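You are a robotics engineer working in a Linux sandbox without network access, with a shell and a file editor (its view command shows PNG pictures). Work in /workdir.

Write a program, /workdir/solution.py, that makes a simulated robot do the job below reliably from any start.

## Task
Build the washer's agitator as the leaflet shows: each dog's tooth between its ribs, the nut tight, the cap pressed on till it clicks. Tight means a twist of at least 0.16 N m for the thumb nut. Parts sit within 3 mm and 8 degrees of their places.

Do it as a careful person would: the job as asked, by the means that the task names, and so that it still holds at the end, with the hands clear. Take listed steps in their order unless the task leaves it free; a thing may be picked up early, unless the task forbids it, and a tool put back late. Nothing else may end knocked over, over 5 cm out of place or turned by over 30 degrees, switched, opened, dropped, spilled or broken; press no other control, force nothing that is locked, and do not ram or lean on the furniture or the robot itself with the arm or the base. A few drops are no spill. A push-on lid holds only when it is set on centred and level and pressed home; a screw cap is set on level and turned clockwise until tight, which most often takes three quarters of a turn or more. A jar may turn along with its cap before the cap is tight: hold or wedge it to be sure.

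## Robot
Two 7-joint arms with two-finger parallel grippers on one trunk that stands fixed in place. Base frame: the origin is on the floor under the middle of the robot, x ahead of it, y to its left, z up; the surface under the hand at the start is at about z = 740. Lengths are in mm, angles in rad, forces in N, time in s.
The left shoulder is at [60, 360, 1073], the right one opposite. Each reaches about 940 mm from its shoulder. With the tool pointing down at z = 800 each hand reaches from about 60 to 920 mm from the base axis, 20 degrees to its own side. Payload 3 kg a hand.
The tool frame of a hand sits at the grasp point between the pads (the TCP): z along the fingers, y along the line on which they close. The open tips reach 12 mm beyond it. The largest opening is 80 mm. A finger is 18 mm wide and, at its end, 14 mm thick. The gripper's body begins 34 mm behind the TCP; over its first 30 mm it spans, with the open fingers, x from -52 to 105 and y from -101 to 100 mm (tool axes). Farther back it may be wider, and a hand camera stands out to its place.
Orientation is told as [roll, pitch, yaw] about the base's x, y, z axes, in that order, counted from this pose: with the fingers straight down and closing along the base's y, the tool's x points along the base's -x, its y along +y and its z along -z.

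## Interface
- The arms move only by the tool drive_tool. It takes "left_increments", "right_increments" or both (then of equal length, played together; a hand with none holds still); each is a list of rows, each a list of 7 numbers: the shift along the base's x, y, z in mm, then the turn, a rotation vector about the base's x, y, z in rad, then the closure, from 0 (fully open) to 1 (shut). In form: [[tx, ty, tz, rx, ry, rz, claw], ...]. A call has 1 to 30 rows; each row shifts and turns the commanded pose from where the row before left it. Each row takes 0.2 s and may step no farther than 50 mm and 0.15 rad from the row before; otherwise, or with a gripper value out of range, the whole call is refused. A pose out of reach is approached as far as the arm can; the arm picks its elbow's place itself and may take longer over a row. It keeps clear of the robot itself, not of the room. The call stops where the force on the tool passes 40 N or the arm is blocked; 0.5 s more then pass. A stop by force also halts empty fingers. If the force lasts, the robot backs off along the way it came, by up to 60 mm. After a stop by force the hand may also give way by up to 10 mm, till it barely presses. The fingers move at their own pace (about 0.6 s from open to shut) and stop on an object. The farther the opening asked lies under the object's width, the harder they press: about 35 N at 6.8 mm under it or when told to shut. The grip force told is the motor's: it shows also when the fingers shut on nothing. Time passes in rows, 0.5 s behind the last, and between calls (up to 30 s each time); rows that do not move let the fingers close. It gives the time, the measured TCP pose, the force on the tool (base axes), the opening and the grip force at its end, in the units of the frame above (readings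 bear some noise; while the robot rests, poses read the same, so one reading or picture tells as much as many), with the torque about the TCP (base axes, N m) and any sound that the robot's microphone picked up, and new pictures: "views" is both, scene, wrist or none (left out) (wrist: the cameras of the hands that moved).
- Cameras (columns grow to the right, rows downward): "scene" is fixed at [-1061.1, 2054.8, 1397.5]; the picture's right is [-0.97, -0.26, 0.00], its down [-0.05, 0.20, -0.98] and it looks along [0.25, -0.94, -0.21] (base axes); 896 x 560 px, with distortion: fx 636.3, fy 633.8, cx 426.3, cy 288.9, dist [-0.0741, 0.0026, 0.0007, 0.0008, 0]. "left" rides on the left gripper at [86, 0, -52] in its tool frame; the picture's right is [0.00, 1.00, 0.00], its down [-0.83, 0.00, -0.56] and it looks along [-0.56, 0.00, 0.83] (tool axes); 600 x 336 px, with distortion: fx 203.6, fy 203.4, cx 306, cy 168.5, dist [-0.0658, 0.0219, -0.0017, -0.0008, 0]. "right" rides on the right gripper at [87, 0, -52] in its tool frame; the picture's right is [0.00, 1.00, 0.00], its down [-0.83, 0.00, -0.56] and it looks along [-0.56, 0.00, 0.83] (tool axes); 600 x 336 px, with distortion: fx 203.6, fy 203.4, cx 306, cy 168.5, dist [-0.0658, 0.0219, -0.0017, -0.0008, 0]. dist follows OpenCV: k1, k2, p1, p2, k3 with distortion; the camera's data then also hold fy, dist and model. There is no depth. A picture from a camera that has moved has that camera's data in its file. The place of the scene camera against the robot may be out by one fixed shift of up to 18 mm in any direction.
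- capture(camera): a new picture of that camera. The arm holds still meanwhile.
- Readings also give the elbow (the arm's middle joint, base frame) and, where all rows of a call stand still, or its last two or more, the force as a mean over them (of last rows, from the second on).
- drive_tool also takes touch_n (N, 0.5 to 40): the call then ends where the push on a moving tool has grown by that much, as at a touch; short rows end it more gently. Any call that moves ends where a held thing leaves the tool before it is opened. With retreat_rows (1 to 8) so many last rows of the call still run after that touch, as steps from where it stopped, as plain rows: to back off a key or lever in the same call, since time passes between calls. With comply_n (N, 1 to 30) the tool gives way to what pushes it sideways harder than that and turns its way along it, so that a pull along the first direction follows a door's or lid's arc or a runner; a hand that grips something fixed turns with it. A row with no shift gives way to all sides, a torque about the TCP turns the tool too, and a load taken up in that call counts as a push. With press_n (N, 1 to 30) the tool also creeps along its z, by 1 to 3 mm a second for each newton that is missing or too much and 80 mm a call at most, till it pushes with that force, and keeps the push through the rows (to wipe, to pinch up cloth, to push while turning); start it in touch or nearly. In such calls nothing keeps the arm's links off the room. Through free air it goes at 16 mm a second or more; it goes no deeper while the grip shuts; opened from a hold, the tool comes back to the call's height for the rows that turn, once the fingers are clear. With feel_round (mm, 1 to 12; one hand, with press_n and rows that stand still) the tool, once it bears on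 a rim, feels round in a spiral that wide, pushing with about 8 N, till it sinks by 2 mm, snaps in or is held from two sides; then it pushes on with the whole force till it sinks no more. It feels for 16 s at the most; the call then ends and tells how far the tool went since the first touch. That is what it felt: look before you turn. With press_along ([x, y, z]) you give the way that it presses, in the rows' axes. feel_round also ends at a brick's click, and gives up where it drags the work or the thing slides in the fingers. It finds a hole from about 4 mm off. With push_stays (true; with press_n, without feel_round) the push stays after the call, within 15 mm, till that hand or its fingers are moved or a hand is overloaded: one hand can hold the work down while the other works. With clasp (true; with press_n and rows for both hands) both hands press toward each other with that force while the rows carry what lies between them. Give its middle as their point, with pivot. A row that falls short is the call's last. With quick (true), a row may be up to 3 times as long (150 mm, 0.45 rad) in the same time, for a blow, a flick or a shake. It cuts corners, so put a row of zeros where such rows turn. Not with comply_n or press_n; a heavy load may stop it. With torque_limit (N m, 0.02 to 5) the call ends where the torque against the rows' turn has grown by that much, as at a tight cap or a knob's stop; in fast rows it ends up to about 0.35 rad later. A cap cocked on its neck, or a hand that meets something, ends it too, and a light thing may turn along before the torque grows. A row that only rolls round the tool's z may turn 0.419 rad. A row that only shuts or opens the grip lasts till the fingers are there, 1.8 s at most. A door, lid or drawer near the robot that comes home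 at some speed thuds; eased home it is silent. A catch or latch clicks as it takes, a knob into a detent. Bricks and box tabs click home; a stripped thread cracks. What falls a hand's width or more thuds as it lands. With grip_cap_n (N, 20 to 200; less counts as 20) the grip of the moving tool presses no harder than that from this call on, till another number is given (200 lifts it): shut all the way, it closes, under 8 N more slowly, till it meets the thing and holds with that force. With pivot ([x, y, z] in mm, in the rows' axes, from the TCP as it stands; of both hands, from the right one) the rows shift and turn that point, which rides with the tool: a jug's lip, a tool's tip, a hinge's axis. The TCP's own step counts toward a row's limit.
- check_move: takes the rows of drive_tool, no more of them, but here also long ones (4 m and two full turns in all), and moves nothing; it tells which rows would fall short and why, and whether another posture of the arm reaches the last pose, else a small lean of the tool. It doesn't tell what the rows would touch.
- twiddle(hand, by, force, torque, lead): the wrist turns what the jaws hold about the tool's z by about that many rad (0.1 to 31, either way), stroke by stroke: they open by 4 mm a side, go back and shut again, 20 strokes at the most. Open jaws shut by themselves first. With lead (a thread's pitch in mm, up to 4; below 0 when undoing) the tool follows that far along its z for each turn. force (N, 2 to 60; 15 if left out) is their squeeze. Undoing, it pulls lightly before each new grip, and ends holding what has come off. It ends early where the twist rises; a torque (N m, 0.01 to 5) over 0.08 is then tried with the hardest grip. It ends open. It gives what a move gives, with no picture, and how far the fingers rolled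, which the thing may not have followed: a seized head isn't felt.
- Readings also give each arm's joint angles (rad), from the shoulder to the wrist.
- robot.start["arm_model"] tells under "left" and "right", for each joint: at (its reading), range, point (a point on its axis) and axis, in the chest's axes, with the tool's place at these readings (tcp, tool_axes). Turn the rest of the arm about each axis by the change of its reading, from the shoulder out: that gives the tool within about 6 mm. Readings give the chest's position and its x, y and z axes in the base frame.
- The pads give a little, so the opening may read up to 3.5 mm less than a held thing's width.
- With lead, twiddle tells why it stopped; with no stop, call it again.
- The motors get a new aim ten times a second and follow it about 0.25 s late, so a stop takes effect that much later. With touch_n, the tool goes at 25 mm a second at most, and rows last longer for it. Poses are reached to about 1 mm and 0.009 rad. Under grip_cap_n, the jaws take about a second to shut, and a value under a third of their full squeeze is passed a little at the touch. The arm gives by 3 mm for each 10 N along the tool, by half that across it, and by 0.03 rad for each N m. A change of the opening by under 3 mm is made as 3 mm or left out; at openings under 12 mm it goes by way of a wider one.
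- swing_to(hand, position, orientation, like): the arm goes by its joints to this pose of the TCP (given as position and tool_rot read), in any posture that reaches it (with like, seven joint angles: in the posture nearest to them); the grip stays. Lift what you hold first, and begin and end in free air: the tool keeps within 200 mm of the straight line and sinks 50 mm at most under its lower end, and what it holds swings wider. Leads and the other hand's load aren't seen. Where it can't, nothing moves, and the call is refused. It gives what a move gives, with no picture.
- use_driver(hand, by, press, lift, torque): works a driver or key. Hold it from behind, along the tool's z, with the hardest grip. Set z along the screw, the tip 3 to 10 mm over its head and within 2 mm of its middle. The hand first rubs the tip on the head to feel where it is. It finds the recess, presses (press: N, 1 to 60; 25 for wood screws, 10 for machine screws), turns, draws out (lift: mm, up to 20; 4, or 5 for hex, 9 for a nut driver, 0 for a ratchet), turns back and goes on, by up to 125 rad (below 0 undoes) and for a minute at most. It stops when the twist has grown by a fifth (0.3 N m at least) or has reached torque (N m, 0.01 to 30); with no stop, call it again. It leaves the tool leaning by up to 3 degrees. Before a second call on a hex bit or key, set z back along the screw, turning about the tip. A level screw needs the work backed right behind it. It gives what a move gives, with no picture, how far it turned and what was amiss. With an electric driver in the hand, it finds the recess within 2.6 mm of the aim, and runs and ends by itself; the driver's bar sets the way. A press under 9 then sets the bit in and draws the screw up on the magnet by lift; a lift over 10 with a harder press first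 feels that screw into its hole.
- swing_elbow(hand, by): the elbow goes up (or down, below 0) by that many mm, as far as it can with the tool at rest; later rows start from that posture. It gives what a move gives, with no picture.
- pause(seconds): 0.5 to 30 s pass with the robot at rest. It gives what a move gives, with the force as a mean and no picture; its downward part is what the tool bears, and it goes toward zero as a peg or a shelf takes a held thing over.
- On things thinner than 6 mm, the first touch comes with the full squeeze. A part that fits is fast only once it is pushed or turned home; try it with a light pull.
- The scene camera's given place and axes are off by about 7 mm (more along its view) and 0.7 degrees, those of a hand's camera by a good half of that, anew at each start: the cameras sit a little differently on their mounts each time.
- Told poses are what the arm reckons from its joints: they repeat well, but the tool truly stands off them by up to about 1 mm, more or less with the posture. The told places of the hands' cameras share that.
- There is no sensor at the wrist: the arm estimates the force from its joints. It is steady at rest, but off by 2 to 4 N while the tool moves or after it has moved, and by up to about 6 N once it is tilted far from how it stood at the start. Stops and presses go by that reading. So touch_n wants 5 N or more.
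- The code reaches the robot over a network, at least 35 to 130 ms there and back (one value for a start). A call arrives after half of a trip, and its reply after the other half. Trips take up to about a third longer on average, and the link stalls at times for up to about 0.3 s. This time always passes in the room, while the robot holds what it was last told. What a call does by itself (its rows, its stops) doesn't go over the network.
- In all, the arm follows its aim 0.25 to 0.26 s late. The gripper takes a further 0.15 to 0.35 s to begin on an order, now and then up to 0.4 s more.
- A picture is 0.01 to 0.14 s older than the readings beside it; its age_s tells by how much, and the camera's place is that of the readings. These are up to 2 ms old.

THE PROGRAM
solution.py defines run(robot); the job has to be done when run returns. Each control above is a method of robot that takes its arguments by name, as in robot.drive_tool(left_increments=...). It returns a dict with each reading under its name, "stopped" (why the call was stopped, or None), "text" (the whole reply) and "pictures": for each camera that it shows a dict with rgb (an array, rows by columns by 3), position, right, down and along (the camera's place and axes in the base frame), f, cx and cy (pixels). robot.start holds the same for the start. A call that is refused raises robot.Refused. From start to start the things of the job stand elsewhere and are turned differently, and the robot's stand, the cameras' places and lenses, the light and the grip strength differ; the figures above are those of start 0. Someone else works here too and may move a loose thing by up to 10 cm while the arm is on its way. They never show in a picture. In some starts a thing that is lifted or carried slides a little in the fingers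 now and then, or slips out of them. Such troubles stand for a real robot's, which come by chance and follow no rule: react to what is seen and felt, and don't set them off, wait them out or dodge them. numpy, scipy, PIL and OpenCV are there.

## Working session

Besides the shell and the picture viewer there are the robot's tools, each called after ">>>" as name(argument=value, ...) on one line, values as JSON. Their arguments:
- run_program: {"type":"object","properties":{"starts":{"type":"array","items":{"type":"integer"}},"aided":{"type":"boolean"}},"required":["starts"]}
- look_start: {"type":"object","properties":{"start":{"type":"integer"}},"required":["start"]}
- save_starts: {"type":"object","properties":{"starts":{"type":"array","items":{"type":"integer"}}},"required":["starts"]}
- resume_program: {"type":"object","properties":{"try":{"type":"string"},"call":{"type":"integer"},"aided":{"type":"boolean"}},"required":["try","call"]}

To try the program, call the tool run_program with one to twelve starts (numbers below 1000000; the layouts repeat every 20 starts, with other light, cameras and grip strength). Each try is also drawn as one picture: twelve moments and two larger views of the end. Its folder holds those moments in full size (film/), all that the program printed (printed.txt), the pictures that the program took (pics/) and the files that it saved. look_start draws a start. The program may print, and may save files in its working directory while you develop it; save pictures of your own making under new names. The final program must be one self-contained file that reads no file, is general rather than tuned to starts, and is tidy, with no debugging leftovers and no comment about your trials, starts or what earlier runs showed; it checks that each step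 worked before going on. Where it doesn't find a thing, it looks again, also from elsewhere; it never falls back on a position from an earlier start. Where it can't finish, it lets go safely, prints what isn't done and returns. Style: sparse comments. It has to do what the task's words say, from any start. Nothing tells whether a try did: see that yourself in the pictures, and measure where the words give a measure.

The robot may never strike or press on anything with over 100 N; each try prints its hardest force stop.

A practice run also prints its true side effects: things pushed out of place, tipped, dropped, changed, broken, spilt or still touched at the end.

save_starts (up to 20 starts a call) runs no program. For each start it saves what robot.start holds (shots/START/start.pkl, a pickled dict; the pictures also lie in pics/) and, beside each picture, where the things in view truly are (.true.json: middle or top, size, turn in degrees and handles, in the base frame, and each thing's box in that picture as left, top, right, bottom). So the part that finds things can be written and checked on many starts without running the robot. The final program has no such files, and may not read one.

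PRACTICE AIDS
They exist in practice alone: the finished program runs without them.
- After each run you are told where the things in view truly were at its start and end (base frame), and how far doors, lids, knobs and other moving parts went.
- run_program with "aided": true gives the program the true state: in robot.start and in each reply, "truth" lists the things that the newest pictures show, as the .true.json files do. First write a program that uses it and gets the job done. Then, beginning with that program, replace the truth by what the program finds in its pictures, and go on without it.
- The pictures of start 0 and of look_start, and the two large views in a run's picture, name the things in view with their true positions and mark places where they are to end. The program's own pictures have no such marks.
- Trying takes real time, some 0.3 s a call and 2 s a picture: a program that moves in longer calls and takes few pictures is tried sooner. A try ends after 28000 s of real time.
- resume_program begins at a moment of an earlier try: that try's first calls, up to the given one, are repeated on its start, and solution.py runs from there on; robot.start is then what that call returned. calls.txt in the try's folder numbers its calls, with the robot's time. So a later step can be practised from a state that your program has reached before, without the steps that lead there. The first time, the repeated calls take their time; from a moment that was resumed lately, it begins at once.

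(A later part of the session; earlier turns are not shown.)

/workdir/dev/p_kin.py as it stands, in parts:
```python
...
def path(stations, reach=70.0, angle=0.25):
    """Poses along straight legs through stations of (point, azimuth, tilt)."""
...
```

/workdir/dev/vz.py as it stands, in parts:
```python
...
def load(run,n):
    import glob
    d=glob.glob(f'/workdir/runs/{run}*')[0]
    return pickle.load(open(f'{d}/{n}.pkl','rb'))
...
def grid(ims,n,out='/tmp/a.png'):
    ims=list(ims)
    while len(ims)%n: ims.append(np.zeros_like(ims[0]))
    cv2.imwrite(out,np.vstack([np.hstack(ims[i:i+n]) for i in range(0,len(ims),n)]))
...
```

```bash
cd /workdir; ls; ls dev runs; cat dev/lib1.py; cat dev/p_kin.py
```

```text
dev
pics
runs
shots
solution.py
start0
dev:
am.py
e1.py
e2.py
e3.py
e4.py
e5.py
e6.py
e7.py
fit.py
kin.py
lib0.py
lib1.py
lib2.py
m1.py
m2.py
m3.py
p_kin.py
t_kin.py
vz.py
x_cam.pkl

runs:
002_start1
003_start0
004_start0
005_start0
006_start0
007_start0
008_start0
009_start0
010_start0
import math, pickle
import numpy as np
from scipy.spatial.transform import Rotation as Rot
D=math.radians
R0 = np.diag([-1.0, 1.0, -1.0])
def rot(roll=0.0, pitch=0.0, yaw=0.0):
    return Rot.from_euler('xyz', [roll, pitch, yaw]).as_matrix() @ R0
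def ex(a): return np.array([math.cos(a),math.sin(a),0])
UP=np.array([0,0,1.])
class Arm:
    def __init__(s, robot, side):
        s.robot, s.side = robot, side
        s.read(robot.start); s.cp,s.cR=s.p,s.R
        s.claw = 1 - s.gap/80 if s.gap < 79 else 0.0
        if s.r[side+'_grip_force']>5: s.claw=1.0
    def read(s, r):
        s.r = r
        s.p = np.array(r[s.side+'_position'], float)
        s.R = rot(*r[s.side+'_tool_rot'])
        s.gap = r[s.side+'_finger_gap']
        s.F = np.array(r[s.side+'_wrist_force'])
        return r
    def pr(s,t=''):
        r=s.r; k=s.side
        print(t,'t',r['time_s'],'p',s.p,'cmd',s.cp.round(1),'rot',r[k+'_tool_rot'],'gap',s.gap,r[k+'_grip_force'],'F',s.F,r[k+'_ft_torque'],r['stopped'],[l for l in r['text'].split('\n') if not l.startswith(('left','right','chest','time'))])
    def rows(s, rows, **kw):
        r = s.robot.drive_tool(**{s.side+'_increments': [[float(v) for v in x] for x in rows]}, **kw)
        s.read(r)
        for x in rows: s.cp=s.cp+x[:3]; s.cR=Rot.from_rotvec(x[3:6]).as_matrix()@s.cR
        if r['stopped'] or 'press_n' in kw: s.cp,s.cR=s.p,s.R
        return r
    def go(s, p=None, R=None, gap=None, step=45, astep=0.14, hold=0, **kw):
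        p = s.cp if p is None else np.array(p, float)
        R = s.cR if R is None else R
        if gap is not None: s.claw = 1-gap/80
        d = p - s.cp
        w = Rot.from_matrix(R @ s.cR.T).as_rotvec()
        n = max(1, int(math.ceil(max(np.linalg.norm(d)/step, np.linalg.norm(w)/astep))))
        rows = [[*(d/n), *(w/n), s.claw]]*n + [[0]*6+[s.claw]]*hold
        while len(rows) > 30:
            r=s.rows(rows[:30], **kw); rows = rows[30:]
            if r['stopped']: return r
        return s.rows(rows, **kw)
    def swing(s,p,yaw0,yaw1,th0,th1,gap=None):
        n=int(abs(yaw1-yaw0)/1.5)+1; p0=s.cp
        for i in range(1,n+1): s.go(p0+(np.array(p)-p0)*i/n, rot(0,th0+(th1-th0)*i/n,yaw0+(yaw1-yaw0)*i/n),gap)
    def snap(s, name=None):
        r = s.robot.capture(camera=s.side)
        pic = r['pictures'][s.side]
        if name:
            pickle.dump(dict(pic, tcp=s.p, R=s.R, gap=s.gap, truth=r.get('truth')), open(name+'.pkl','wb'))
        return pic
    def cam_at(s, c, R, **kw):
        return s.go(np.array(c) - R @ np.array([86.5,0,-52]), R, **kw)
import math

import cv2
import numpy as np
from scipy.spatial.transform import Rotation

UP = np.array([0.0, 0.0, 1.0])
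DOWNWARD = np.diag([-1.0, 1.0, -1.0])
rad = math.radians


def turn(v):
    """Rotation matrices of rotation vectors."""
    return Rotation.from_rotvec(v).as_matrix()


def turn_of(R):
    return Rotation.from_matrix(R).as_rotvec()


def spin(a):
    c, s = math.cos(a), math.sin(a)
    return np.array([[c, -s, 0], [s, c, 0], [0, 0, 1.0]])


def heading(a):
    return np.array([math.cos(a), math.sin(a), 0.0])


def lean(azimuth, tilt):
    """Tool axes of a hand that leans towards the azimuth, its camera on the upper side."""
    return spin(azimuth) @ turn([0, tilt, 0]) @ DOWNWARD


def wrap(a, period=2 * math.pi):
    return (a + period / 2) % period - period / 2


class Chain:
    """An arm's kinematics, on batches of joint angles."""

    def __init__(self, model, chest):
        self.at = np.array(model["at"])
        self.low, self.high = np.array(model["range"]).T
        self.points = np.array(model["point"]) + chest
        self.axes = np.array(model["axis"])
        self.axes /= np.linalg.norm(self.axes, axis=1, keepdims=True)
        self.tcp = np.array(model["tcp"]) + chest
        self.tool = Rotation.from_matrix(np.array(model["tool_axes"]).T).as_matrix()
        self.side = np.sign(self.points[0, 1])

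    def forward(self, q):
        R, t = np.tile(np.eye(3), (len(q), 1, 1)), np.zeros((len(q), 3))
        points, axes = [], []
        for i in range(7):
            p, a = R @ self.points[i] + t, R @ self.axes[i]
            Q = turn(a * (q[:, i:i + 1] - self.at[i]))
            R, t = Q @ R, (Q @ (t - p)[..., None])[..., 0] + p
            points.append(p)
            axes.append(a)
        return R @ self.tcp + t, R @ self.tool, np.stack(points, 1), np.stack(axes, 1)

    def inverse(self, q, p, R, rounds, weights=1.0):
        """Least joint motion towards a pose, as the arm does it; also gives what is left over."""
        for _ in range(rounds):
            at, axes_now, points, axes = self.forward(q)
            miss = np.c_[(p - at) / 300, turn_of(R @ axes_now.transpose(0, 2, 1))]
            J = np.concatenate([np.cross(axes, at[:, None] - points) / 300, axes], 2) * np.reshape(weights, (-1, 1))
            step = (J @ np.linalg.solve(J.transpose(0, 2, 1) @ J + 1e-4 * np.eye(6), miss[..., None]))[..., 0]
            q = np.clip(q + step / np.maximum(1, abs(step).max(1, keepdims=True) / 0.4), self.low, self.high)
        return q, abs(miss).max(1)

    def ease(self, q):
        """How far postures are from joint limits, singular stretches and the trunk (rad, or alike)."""
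        elbow = self.forward(q)[2][:, 3]
        return np.min([np.minimum(q - self.low, self.high - q).min(1), q[:, 5] - 0.1, q[:, 3] - 0.45,
                       (elbow[:, 2] - 1080) / 250, (self.side * elbow[:, 1] - 130) / 200], axis=0)

    def postures(self, p, R):
        bearing = -self.side * math.atan2(p[1] - self.points[0, 1], p[0] - self.points[0, 0])
        seeds = np.array([[bearing - 0.7 * q3, 0.3, q3, 2.0, 0.0, 1.1, q7]
                          for q3 in np.arange(-1.5, 1.6, 0.375) for q7 in (-2.9, -0.8, 1.3)])
        q, _ = self.inverse(seeds, p, R, 20, np.array([1, 1, 0.05, 1, 1, 1, 1]))
        q, miss = self.inverse(q, p, R, 5)
        return q[miss < 2e-3]

    def follow(self, q, poses):
        """Ends and least ease of postures that are driven through the poses."""
        least = self.ease(q)
        for p, R in poses:
            q, miss = self.inverse(q, p, R, 3)
            least = np.minimum(least, np.where(miss < 0.01, self.ease(q), -1))
        return q, least


def path(stations, reach=70.0, angle=0.25):
    """Poses along straight legs through stations of (point, azimuth, tilt)."""
    poses = []
    for (p0, a0, t0), (p1, a1, t1) in zip(stations, stations[1:]):
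        n = int(max(np.linalg.norm(p1 - p0) / reach, math.hypot(a1 - a0, t1 - t0) / angle)) + 1
        for s in np.arange(1, n + 1) / n:
            poses.append((p0 + s * (p1 - p0), lean(a0 + s * (a1 - a0), t0 + s * (t1 - t0))))
    return poses
```

```bash
cd /workdir; cat dev/lib2.py dev/e6.py dev/e7.py; cat dev/fit.py dev/vz.py
```

```text
def plan(A, options):
    best=None
    for k,st in enumerate(options):
        q=A.ch.postures(st[0][0],lean(*st[0][1:]))
        if not len(q): continue
        e=A.ch.follow(q,path(st))[1]; i=e.argmax()
        if best is None or e[i]>best[0]: best=(e[i],k,q[i])
    print('plan',best)
    st=options[best[1]]
    t=A.r['time_s']
    r=A.robot.swing_to(hand=A.side,position=[float(v) for v in st[0][0]],orientation=[0,float(st[0][2]),float(wrap(st[0][1]))],like=[float(v) for v in best[2]])
    A.read(r); A.cp,A.cR=st[0][0],lean(*st[0][1:]); A.pr('swing'); print(r[A.side+'_joint angles'], r['time_s']-t)
    return st
def leg(A,a,b,**kw):
    n=int(abs(b[1]-a[1])/2)+1
    for i in range(1,n+1): A.go(a[0]+(b[0]-a[0])*i/n,lean(a[1]+(b[1]-a[1])*i/n,a[2]+(b[2]-a[2])*i/n),**kw)
def off(az,u,h=2.5): return heading(az)*h+UP*u
def mk(robot):
    L, Rr = Arm(robot,'left'), Arm(robot,'right')
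    for A in (L,Rr): A.ch=Chain(robot.start['arm_model'][A.side] if 'arm_model' in robot.start else AM[A.side],np.array([0,0,1073.]))
    return L,Rr
def run(robot):
    L,Rr=mk(robot)
    Rr.go([450,-400,1000])
    B=np.array([448.2,19.0,740]); th=D(44); az=D(-140)
    ring=np.array([583,252.3,744])
    st=plan(L,[[(ring+off(az,250),az,th),(ring+off(az,16),az,th),(ring+off(az,240),az,th),(B+off(az,234),az,th),(B+off(az,109),az,th)]])
    L.go(ring+off(az,50),gap=66,hold=1); L.snap('ring_pre'); L.pr('pre')
    L.go(ring+off(az,16),step=10,touch_n=8); L.pr('down')
    L.go(gap=0); L.pr('shut'); 
    L.go(st[2][0]); L.go(st[3][0],hold=1); L.snap('ring_hover'); L.pr('hover')
    L.go(B+off(az,109),step=10,touch_n=7); L.pr('down'); L.snap('ring_low')
    L.go(gap=60,hold=2); L.pr('open')
    L.go(B+off(az,250),step=25); L.snap('ring_after')
    cam=np.array([589,357.6,744])
    st=plan(L,[[(cam+off(a0,250),a0,th),(cam+off(a0,22),a0,th),(cam+off(a0,240),a0,th),(B+off(a1,240),a1,th),(B+off(a1,109),a1,th)] for a0 in (D(-98.5),D(81.5)) for a1 in (D(-80),D(-170),D(10),D(100))])
    a0,a1=st[0][1],st[-1][1]
    L.go(cam+off(a0,60),gap=48,hold=1); L.snap('cam_pre'); L.pr('pre')
    L.go(cam+off(a0,22.6),step=10,touch_n=8); L.pr('down')
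    L.go(gap=0); L.pr('shut'); 
    L.go(st[2][0]); leg(L,st[2],st[3],hold=1); L.snap('cam_hover'); L.pr('hover')
    L.go(B+off(a1,140),step=10,touch_n=7); L.pr('down'); L.snap('cam_mid')
    L.go(B+off(a1,108),step=4,touch_n=7); L.pr('down'); L.snap('cam_low')
    L.go(gap=38,hold=2); L.pr('open'); L.snap('cam_rel')
    L.go(B+off(a1,250),step=25); L.snap('cam_after')
def run(robot):
    L,Rr=mk(robot)
    B=np.array([448.0,19.0,740]); th=D(20)
    dogs=[(493.3,355.7,-106),(482,284,-78),(424,367,-88),(413,291,-113)]
    for k,(x,y,a) in enumerate(dogs):
        d=np.array([x,y,744.]); a0=D(a); pa=D(145+90*k)
        pin=B+heading(pa)*30+heading(pa+math.pi/2)*6+UP*94
        o=lambda az,u: off(az,u,-2)
        st=plan(L,[[(d+o(a0,250),a0,th),(d+o(a0,22),a0,th),(d+o(a0,250),a0,th),(pin+o(a1,150),a1,th),(pin+o(a1,22),a1,th)] for a1 in (pa,pa-2*math.pi,pa-4*math.pi) if abs(a1-a0)<4.5])
        a1=st[-1][1]
        L.go(d+o(a0,55),gap=42,hold=1); L.snap('dog%d_pre'%k); L.pr('pre')
        L.go(d+o(a0,22.4),step=10,touch_n=8); L.pr('down')
        L.go(gap=0); L.pr('shut')
        L.go(st[2][0]); leg(L,st[2],st[3],hold=1); L.snap('dog%d_high'%k); L.pr('high')
        L.go(pin+o(a1,22.4+12+5),step=20,hold=1); L.snap('dog%d_hover'%k); L.pr('hover')
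        L.go(pin+o(a1,21),step=2,touch_n=6); L.pr('down'); L.snap('dog%d_low'%k)
        L.go(gap=32,hold=2); L.pr('open')
        L.go(pin+o(a1,160),step=25); L.snap('dog%d_after'%k)
    L.go([480,19,1000],rot(),hold=1); L.snap('dogs_done')
    L.go([450,400,1050],rot())
import math, numpy as np, cv2
from scipy.spatial.transform import Rotation as Rot
from scipy.optimize import least_squares
from vz import load, grid
def rv(v): return cv2.Rodrigues(np.array(v,float))[0]
def rz(a): return rv([0,0,a])
class View:
    def __init__(s,pic):
        s.pic=pic; s.rgb=pic['rgb']
        s.img=cv2.GaussianBlur(np.sqrt(pic['rgb'].astype(np.float32)+6)*10,(0,0),0.6)
        M=np.array([pic['right'],pic['down'],pic['along']],float); u,_,v=np.linalg.svd(M); s.M0=u@v
        s.c0=np.array(pic['position'],float); s.set(np.zeros(6))
    def set(s,e):
        s.c=s.c0+s.M0.T@e[:3]; s.M=rv(e[3:]).T@s.M0; return s
    def proj(s,X):
        p=s.pic; c=(np.asarray(X,float)-s.c)@s.M.T
        z=np.maximum(c[...,2],1e-3); x,y=np.clip(c[...,0]/z,-3,3),np.clip(c[...,1]/z,-3,3)
        k1,k2,p1,p2,k3=p['dist']; r2=x*x+y*y; k=1+k1*r2+k2*r2*r2+k3*r2**3
        return np.stack([p['f']*(x*k+2*p1*x*y+p2*(r2+2*x*x))+p['cx'],p['fy']*(y*k+p1*(r2+2*y*y)+2*p2*x*y)+p['cy']],-1)
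    def ray(s,uv):
        p=s.pic; K=np.array([[p['f'],0,p['cx']],[0,p['fy'],p['cy']],[0,0,1]])
        xy=cv2.undistortPointsIter(np.array(uv,float).reshape(-1,1,2),K,np.array(p['dist'],float),None,None,(3,30,1e-6))[:,0]
        return np.c_[xy,np.ones(len(xy))]@s.M
    def onz(s,uv,z):
        d=s.ray(uv); return s.c+d*((z-s.c[2])/d[:,2:])
    def search(s,P,T,reach):
        a=s.proj(P); t=s.proj(P+T*0.05)-a; t/=np.linalg.norm(t,axis=1,keepdims=True)+1e-12
        n=np.c_[-t[:,1],t[:,0]]; o=np.arange(-reach-1,reach+1.01,0.5)
        prof=0
        for k in (-1,0,1):
            q=(a[:,None]+n[:,None]*o[None,:,None]+k*t[:,None]).astype(np.float32)
            prof=prof+cv2.remap(s.img,q[...,0],q[...,1],cv2.INTER_CUBIC,borderMode=cv2.BORDER_REPLICATE)/3
        g=np.linalg.norm(prof[:,2:]-prof[:,:-2],axis=2); o=o[1:-1]
        peak=(g[:,1:-1]>=g[:,:-2])&(g[:,1:-1]>=g[:,2:])
        sc=np.where(peak,g[:,1:-1]*np.exp(-0.5*(o[1:-1]/reach)**2*1.5),0); j=sc.argmax(1)+1; i=np.arange(len(j))
        l,m,r=g[i,j-1],g[i,j],g[i,j+1]
        off=o[j]+0.25*(l-r)/np.minimum(l-2*m+r,-1e-6)
        h,w=s.img.shape[:2]
        ok=(sc.max(1)>0)&(a[:,0]>2)&(a[:,0]<w-3)&(a[:,1]>2)&(a[:,1]<h-3)
        return a+n*np.where(ok,off,0)[:,None],n,np.where(ok,np.clip((m-2.5)/6,0,1),0)
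def circle(r,z,n=48,c=(0,0)):
    a=np.arange(n)*2*np.pi/n
    return np.c_[c[0]+r*np.cos(a),c[1]+r*np.sin(a),np.full(n,z)],np.c_[-np.sin(a),np.cos(a),np.zeros(n)]
def seg(a,b,n=6):
    a,b=np.array(a,float),np.array(b,float); t=(np.arange(n)+1)/(n+1)
    return a+t[:,None]*(b-a),np.tile((b-a)/np.linalg.norm(b-a),(n,1))
def limbs(r,z0,z1,eye,n=6,c=(0,0)):
    d=eye[:2]-c; a=math.atan2(d[1],d[0]); b=math.acos(min(0.999,abs(r)/np.linalg.norm(d)))
    return join([seg([c[0]+r*math.cos(a+s*b),c[1]+r*math.sin(a+s*b),z0],[c[0]+r*math.cos(a+s*b),c[1]+r*math.sin(a+s*b),z1],n) for s in (-1,1)])
def join(l): return np.vstack([a for a,b in l]),np.vstack([b for a,b in l])
def hidden(P,eye,solids):
    h=np.zeros(len(P),bool); d=eye-P
    for x,y,r,z0,z1 in solids:
        dz=np.where(abs(d[:,2])<1e-6,1e-6,d[:,2]); ta,tb=(z0+.15-P[:,2])/dz,(z1-.15-P[:,2])/dz
        lo,hi=np.clip(np.minimum(ta,tb),0,1),np.clip(np.maximum(ta,tb),0,1)
        q=P[:,:2]-(x,y); t=np.clip(-(q*d[:,:2]).sum(1)/(d[:,:2]**2).sum(1),lo,hi)
        h|=(hi>lo)&(np.linalg.norm(q+t[:,None]*d[:,:2],axis=1)<r-.15)
    return h
def solve(views,model,x0,free,reaches=(8,5,3,2,2,1.5),prior=None,verbose=True):
    """model(view_index,view,x)-> P,T,visible ; x dict"""
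    x=dict(x0)
    for reach in reaches:
        ass=[]
        for i,v in enumerate(views):
            P,T,vis=model(i,v,x); q,n,w=v.search(P,T,reach); ass.append((q,n,w*vis))
        def res(y):
            xx=dict(x,**dict(zip(free,y))); out=[]
            for i,v in enumerate(views):
                P,T,vis=model(i,v,xx); q,n,w=ass[i]; out.append(((v.proj(P)-q)*n).sum(1)*w)
            if prior: out.append(prior(xx))
            return np.concatenate(out)
        r=least_squares(res,[x[k] for k in free],loss='cauchy',f_scale=max(0.3,reach/5),max_nfev=15)
        x.update(zip(free,r.x))
    if verbose:
        f=r.fun[r.fun!=0]; print('med',np.median(abs(f)).round(3),len(f),{k:round(float(x[k]),4 if abs(x[k])<0.1 else 2) for k in free})
    return x
def overlay(v,P,vis=None,size=600,half=None,gain=1.2,flip=True):
    uv=v.proj(P); uv=uv if vis is None else uv[vis>0]
    c=(uv.max(0)+uv.min(0))/2; half=half or (uv.max(0)-uv.min(0)).max()/2+6; s=size/2/half
    im=cv2.warpAffine(v.rgb[...,::-1],np.array([[s,0,size/2-s*c[0]],[0,s,size/2-s*c[1]]]),(size,size),flags=cv2.INTER_CUBIC)
    im=np.clip(im*gain,0,255).astype(np.uint8)
    for a in (uv-c)*s+size/2: cv2.circle(im,(int(a[0]*16),int(a[1]*16)),20,(0,255,0),-1,cv2.LINE_AA,4)
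    return cv2.rotate(im,cv2.ROTATE_180) if flip else im
import pickle,cv2,numpy as np
def load(run,n):
    import glob
    d=glob.glob(f'/workdir/runs/{run}*')[0]
    return pickle.load(open(f'{d}/{n}.pkl','rb'))
def proj(p,X):
    X=np.asarray(X,float); M=np.array([p['right'],p['down'],p['along']],float)
    c=(X-np.array(p['position']))@M.T
    x,y=c[...,0]/c[...,2],c[...,1]/c[...,2]
    k1,k2,p1,p2,k3=p['dist']; r2=x*x+y*y; s=1+k1*r2+k2*r2*r2+k3*r2**3
    return np.stack([p['f']*(x*s+2*p1*x*y+p2*(r2+2*x*x))+p['cx'],p['fy']*(y*s+p1*(r2+2*y*y)+2*p2*x*y)+p['cy']],-1)
def crop(p,X,half,size=600,flip=True,gain=1.0):
    u,v=proj(p,X); s=size/(2*half)
    M=np.array([[s,0,size/2-s*u],[0,s,size/2-s*v]])
    im=cv2.warpAffine(p['rgb'][...,::-1],M,(size,size),flags=cv2.INTER_CUBIC)
    im=np.clip(im*gain,0,255).astype(np.uint8)
    return cv2.rotate(im,cv2.ROTATE_180) if flip else im
def grid(ims,n,out='/tmp/a.png'):
    ims=list(ims)
    while len(ims)%n: ims.append(np.zeros_like(ims[0]))
    cv2.imwrite(out,np.vstack([np.hstack(ims[i:i+n]) for i in range(0,len(ims),n)]))
def ortho(p,c,z,half,res=0.15):
    n=int(2*half/res); a=(np.arange(n)-n/2+.5)*res
    X=np.stack([c[0]+a[None,:]+0*a[:,None],c[1]-a[:,None]+0*a[None,:],np.full((n,n),z)],-1)
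    uv=proj(p,X).astype(np.float32)
    return cv2.remap(p['rgb'][...,::-1],uv[...,0],uv[...,1],cv2.INTER_CUBIC)
def plane(p,o,u,v,ur,vr,res=0.4,tick=20,gain=1.3):
    a=np.arange(ur[0],ur[1],res); b=np.arange(vr[1],vr[0],-res)
    X=np.array(o)+a[None,:,None]*np.array(u)+b[:,None,None]*np.array(v)
    uv=proj(p,X).astype(np.float32)
    im=cv2.remap(p['rgb'][...,::-1],uv[...,0],uv[...,1],cv2.INTER_CUBIC)
    im=np.clip(im*gain,0,255).astype(np.uint8)
    if tick:
        ov=im.copy()
        for t in range(int(np.ceil(ur[0]/tick))*tick,int(ur[1]),tick):
            x=int((t-ur[0])/res); cv2.line(ov,(x,0),(x,im.shape[0]),(0,0,255) if t==0 else (0,255,0),1); cv2.putText(im,str(t),(x+1,10),0,0.35,(255,0,0));cv2.putText(ov,str(t),(x+1,10),0,0.35,(255,0,0))
        for t in range(int(np.ceil(vr[0]/tick))*tick,int(vr[1]),tick):
            y=int((vr[1]-t)/res); cv2.line(ov,(0,y),(im.shape[1],y),(0,0,255) if t==0 else (0,255,0),1); cv2.putText(im,str(t),(0,y-1),0,0.35,(255,0,0));cv2.putText(ov,str(t),(0,y-1),0,0.35,(255,0,0))
        im=cv2.addWeighted(im,0.7,ov,0.3,0)
    return im
```

View /workdir/start0/pics/000_left.png

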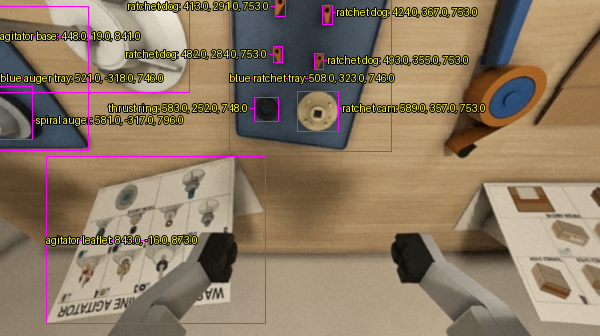

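View /workdir/runs/010_start0/film.png

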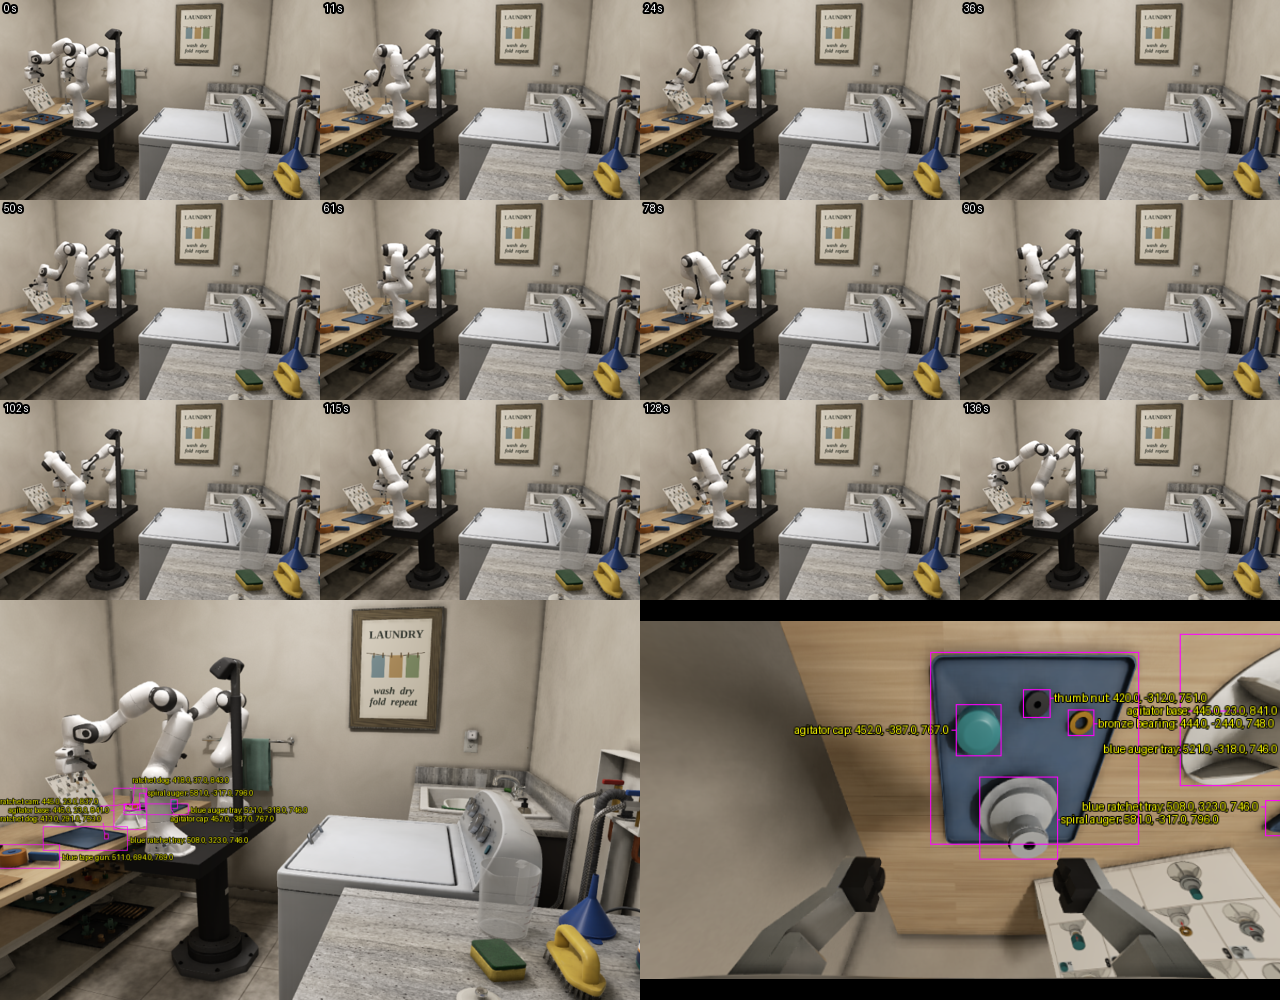

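```bash
cd /workdir; cat runs/010_start0/printed.txt | cut -c1-330; cat /tmp/l.py; cat shots/0/pics/*left.true.json | head -c 3000
```

```text
plan (np.float64(-0.13574540431352625), 1, array([ 0.09014628, -0.2496052 ,  0.0100405 ,  2.58517506, -0.48356304,
        0.80222397, -1.41122415]))
swing t 50.0 p [493.9 357.8 993.9] cmd [493.9 357.6 994. ] rot [-0.001, 0.347, -1.85] gap 38.6 0.1 F [ 1.5 -3.4 -1.3] [0.56, -0.23, 0.14] None []
[0.079, -0.248, 0.021, 2.583, -0.478, 0.803, -1.415] 3.6000000000000014
pre t 51.8 p [493.8 357.7 798.7] cmd [493.9 357.6 799. ] rot [-0.002, 0.349, -1.85] gap 41.6 0.1 F [ 0.4 -1.2 -0.3] [0.12, -0.05, 0.13] None []
down t 53.7 p [494.1 357.6 765.9] cmd [493.9 357.6 766.4] rot [-0.002, 0.349, -1.848] gap 41.6 0.0 F [ 1.3 -1.3  0.7] [0.18, -0.03, 0.15] None []
shut t 55.5 p [494.  357.6 765.9] cmd [493.9 357.6 766.4] rot [-0.002, 0.349, -1.85] gap 24.2 34.9 F [ 1.2 -1.5  0.7] [0.19, -0.04, 0.15] None []
high t 60.8 p [420.8  30.6 983.9] cmd [421.6  30.1 984. ] rot [-0.002, 0.349, 2.531] gap 24.2 35.1 F [ 0.1  0.4 -0.7] [-0.05, -0.03, -0.09] None []
hover t 62.8 p [420.8  29.8 873.4] cmd [421.6  30.1 873.4] rot [-0.002, 0.349, 2.531] gap 24.2 34.7 F [1.5 0.3 0.6] [-0.08, 0.16, -0.06] None []
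down t 65.5 p [421.2  29.6 855.9] cmd [421.6  30.1 855. ] rot [-0.002, 0.349, 2.531] gap 24.2 34.7 F [2.  0.  1.9] [0.04, 0.14, 0.13] None []
open t 67.1 p [421.3  29.7 855.9] cmd [421.6  30.1 855. ] rot [-0.002, 0.349, 2.531] gap 32.2 0.0 F [ 2.  -0.1  1.9] [0.04, 0.14, 0.13] None []
plan (np.float64(0.5333892730311809), 0, array([-0.48791367, -0.22571944,  0.75977319,  2.45816531, -0.18565335,
        1.01334714, -1.00309148]))
swing t 72.3 p [480.9 286.3 993.9] cmd [481.6 286.  994. ] rot [0.002, 0.349, -1.358] gap 32.2 0.1 F [ 1.7 -2.6  0. ] [0.51, 0.11, 0.04] None []
[-0.449, -0.22, 0.721, 2.461, -0.197, 1.014, -0.991] 3.3999999999999915
pre t 74.1 p [481.3 286.  798.9] cmd [481.6 286.  799. ] rot [0.002, 0.349, -1.359] gap 42.1 0.1 F [ 0.9 -1.7 -0.5] [0.33, 0.09, -0.02] None []
down t 76.0 p [481.5 285.7 766.4] cmd [481.6 286.  766.4] rot [0.002, 0.349, -1.359] gap 42.1 0.1 F [ 1.2 -0.9  0.5] [0.32, 0.12, 0.27] None []
shut t 77.7 p [481.5 285.8 766.4] cmd [481.6 286.  766.4] rot [0.002, 0.349, -1.359] gap 24.2 35.3 F [ 1.3 -0.8  0.4] [0.32, 0.13, 0.26] None []
high t 81.7 p [436.4  -8.  984.2] cmd [436.9  -7.4 984. ] rot [0.002, 0.349, -2.185] gap 24.2 34.4 F [ 2.1  0.3 -0.2] [-0.12, 0.06, 0.19] None []
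hover t 83.7 p [437.   -7.3 873.4] cmd [436.9  -7.4 873.4] rot [0.002, 0.349, -2.183] gap 24.2 35.1 F [1.1 0.1 0.4] [0.17, -0.09, 0.11] None []
down t 86.4 p [437.3  -7.5 856.4] cmd [436.9  -7.4 855. ] rot [0.0, 0.349, -2.183] gap 24.2 34.9 F [ 1.1 -0.4  2.8] [0.25, 0.04, 0.09] None []
open t 88.0 p [437.2  -7.4 855.2] cmd [436.9  -7.4 855. ] rot [0.002, 0.349, -2.183] gap 32.2 0.2 F [ 1.1 -0.9  1.6] [0.26, 0.18, 0.1] None []
plan (np.float64(0.3411196426732994), 0, array([-1.7758995 ,  1.02459404,  2.02676342,  2.63015492, -1.12827557,
        1.58174266, -0.61667633]))
swing t 93.2 p [423.9 369.  994.2] cmd [423.9 369.  994. ] rot [-0.002, 0.347, -1.536] gap 32.2 0.0 F [ 1.3 -1.2 -1. ] [0.23, 0.07, 0.23] None []
[-1.777, 1.021, 2.028, 2.628, -1.124, 1.58, -0.618] 3.4000000000000057
pre t 95.0 p [423.8 369.2 799.3] cmd [423.9 369.  799. ] rot [-0.003, 0.349, -1.536] gap 42.1 0.1 F [ 0.4 -0.8  0. ] [0.11, 0.1, 0.16] None []
down t 96.9 p [423.6 369.5 766.5] cmd [423.9 369.  766.4] rot [-0.004, 0.347, -1.536] gap 42.1 0.0 F [ 0.1 -1.   1.1] [0.03, -0.04, 0.18] None []
shut t 98.1 p [423.5 369.4 766.6] cmd [423.9 369.  766.4] rot [-0.004, 0.347, -1.536] gap 24.2 34.8 F [ 0.  -0.9  1.1] [0.03, -0.04, 0.18] None []
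high t 102.4 p [474.5   7.9 983.6] cmd [474.4   7.9 984. ] rot [0.0, 0.349, -0.616] gap 24.2 35.2 F [-0.2 -0.3 -0.8] [0.18, 0.13, 0.09] None []
hover t 104.5 p [473.8   8.3 873. ] cmd [474.4   7.9 873.4] rot [0.0, 0.349, -0.607] gap 24.2 35.0 F [ 0.2  0.2 -0.9] [-0.1, 0.04, 0.32] None []
down t 107.1 p [474.4   8.  856.1] cmd [474.4   7.9 855. ] rot [0.0, 0.349, -0.609] gap 24.2 34.9 F [-0.5  0.5  2.9] [-0.03, 0.0, 0.26] None []
open t 108.5 p [474.5   8.2 855.3] cmd [474.4   7.9 855. ] rot [0.0, 0.349, -0.609] gap 32.2 0.1 F [-0.5 -0.2 -0.1] [0.19, -0.14, 0.11] None []
plan (np.float64(0.2616798480375033), 0, array([ 1.4103072 , -0.90518535, -1.01419315,  2.70470112, -1.09749915,
        1.39020717, -0.87865445]))
swing t 112.2 p [469.5  47.3 969.2] cmd [413.8 292.8 994. ] rot [0.256, 0.428, -0.77] gap 32.2 0.1 F [-0.1 -1.4 -1. ] [0.24, -0.07, 0.09] stopped (left hand): the force on the tool passed its limit at 57 N (the readings are from after the stop); the commanded pose is now the measured one ['stops so far: 1, the hardest at 57 N', 
[-0.108, 0.421, 0.942, 1.943, -0.552, 1.457, 0.251] 1.9000000000000057
pre t 113.1 p [473.4  49.4 945.3] cmd [473.4  49.4 945.3] rot [0.256, 0.426, -0.759] gap 35.2 0.1 F [ 2.7 -0.3 -0.8] [0.42, 0.25, 0.2] stopped in row 2 (left hand): the force on the tool passed its limit at 40 N (the readings are from after the stop); the commanded pose is now the measured one ['stops so far: 2, the hardest at 5
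down t 114.2 p [474.2  51.  945. ] cmd [474.2  51.  945. ] rot [0.26, 0.433, -0.765] gap 40.5 0.1 F [7.2 4.4 2.6] [0.17, 0.21, 0.1] stopped in row 1 (left hand): the force on the tool changed by as much as was asked; the commanded pose now lies on the row's line, as far along as the tool got ['stops so far: 2, the hardest at 57 
shut t 115.3 p [471.1  48.6 943.7] cmd [474.2  51.  945. ] rot [0.262, 0.433, -0.765] gap 0.0 25.3 F [ 0.3 -0.8 -1.9] [0.4, 0.12, 0.18] None ['stops so far: 2, the hardest at 57 N']
high t 121.7 p [455.7  43.8 982.8] cmd [459.1  45.4 984. ] rot [0.002, 0.344, 0.963] gap 0.0 25.6 F [-0.7  1.2 -1.4] [-0.23, -0.04, -0.01] None ['stops so far: 2, the hardest at 57 N']
hover t 123.7 p [456.1  43.5 871.7] cmd [459.1  45.4 873.4] rot [0.002, 0.344, 0.962] gap 0.0 24.9 F [ 0.1  0.6 -0.2] [-0.1, 0.03, 0.15] None ['stops so far: 2, the hardest at 57 N']
down t 126.6 p [455.8  42.6 856.5] cmd [455.8  42.6 856.5] rot [0.002, 0.345, 0.962] gap 0.0 25.0 F [ 0.4 -0.2  1.9] [0.01, 0.04, 0.12] stopped in row 10 (left hand): the force on the tool changed by as much as was asked; the commanded pose now lies on the row's line, as far along as the tool got ['stops so far: 2, the hardest a
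open t 128.2 p [456.4  43.7 856.4] cmd [455.8  42.6 856.5] rot [0.002, 0.344, 0.961] gap 32.0 0.0 F [-1.2  0.  -0.9] [0.03, -0.05, 0.24] None ['stops so far: 2, the hardest at 57 N']
import json,glob,pickle
for s in range(20):
    th={}
    for c in ['left','right','scene']:
        for t in json.load(open(f'shots/{s}/pics/000_{c}.true.json'))['things']:
            th[(t['name'],tuple(t['centre']))]=t
    d=pickle.load(open(f'shots/{s}/start.pkl','rb'))
    print(s, d['left_position'], d['right_position'], d['chest position'], d['pictures']['left']['f'], d['pictures']['left']['rgb'].shape,d['pictures']['scene']['position'])
    for k in sorted(th): print('   ',k[0],k[1],th[k]['size'],th[k]['yaw'])
{"time_s": 0.0, "things": [{"name": "agitator base", "centre": [448.0, 19.0, 841.0], "size": [200.0, 200.0, 203.0], "yaw": 100.0, "tilt": 0, "foot_top_z": [740.0, 943.0], "box": [-24, -15, 189, 92]}, {"name": "thrust ring", "centre": [583.0, 252.0, 748.0], "size": [48.0, 48.0, 9.0], "yaw": -98.0, "tilt": 0, "foot_top_z": [744.0, 753.0], "box": [254, 97, 278, 121]}, {"name": "ratchet cam", "centre": [589.0, 357.0, 753.0], "size": [82.0, 82.0, 18.0], "yaw": -98.0, "tilt": 0, "foot_top_z": [744.0, 762.0], "handles": [[589.0, 357.0, 756.0]], "box": [297, 91, 338, 131]}, {"name": "ratchet dog", "centre": [424.0, 367.0, 753.0], "size": [13.0, 25.0, 18.0], "yaw": -88.0, "tilt": 0, "foot_top_z": [744.0, 762.0], "box": [322, 5, 332, 24]}, {"name": "ratchet dog", "centre": [413.0, 291.0, 753.0], "size": [13.0, 25.0, 18.0], "yaw": -113.0, "tilt": 0, "foot_top_z": [744.0, 762.0], "box": [275, -4, 285, 16]}, {"name": "ratchet dog", "centre": [493.0, 355.0, 753.0], "size": [13.0, 25.0, 18.0], "yaw": -106.0, "tilt": 0, "foot_top_z": [744.0, 762.0], "box": [314, 53, 323, 69]}, {"name": "ratchet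 dog", "centre": [482.0, 284.0, 753.0], "size": [13.0, 25.0, 18.0], "yaw": -78.0, "tilt": 0, "foot_top_z": [744.0, 762.0], "box": [273, 46, 282, 62]}, {"name": "spiral auger", "centre": [581.0, -317.0, 796.0], "size": [128.0, 128.0, 105.0], "yaw": -89.0, "tilt": 0, "foot_top_z": [744.0, 849.0], "handles": [[581.0, -317.0, 827.0]], "box": [-11, 86, 32, 139]}, {"name": "agitator cap", "centre": [452.0, -387.0, 767.0], "size": [57.0, 57.0, 46.0], "yaw": -89.0, "tilt": 0, "foot_top_z": [744.0, 790.0]}, {"name": "blue auger tray", "centre": [521.0, -318.0, 746.0], "size": [250.0, 310.0, 12.0], "yaw": -89.0, "tilt": 0, "foot_top_z": [740.0, 752.0], "box": [-21, 6, 88, 150]}, {"name": "blue ratchet tray", "centre": [508.0, 323.0, 746.0], "size": [250.0, 310.0, 12.0], "yaw": -98.0, "tilt": 0, "foot_top_z": [740.0, 752.0], "box": [229, -3, 391, 151]}, {"name": "agitator leaflet", "centre": [843.0, -16.0, 873.0], "size": [420.0, 193.0, 265.0], "yaw": -75.0, "tilt": 0, "foot_top_z": [740.0, 1005.0], "box": [46, 156, 265, 323]}]}
```

```bash
cd /workdir/dev; cat > /tmp/v.py <<'E'
import sys; sys.path.insert(0,'/workdir/dev')
from vz import *
ims=[]
for k in (0,1):
    for n in ('pre','high','hover','after'):
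        p=load('010','dog%d_%s'%(k,n)); ims.append(cv2.rotate(p['rgb'][...,::-1],cv2.ROTATE_180))
grid(ims,2)
E
python /tmp/v.py
```

```text
(no output)
```

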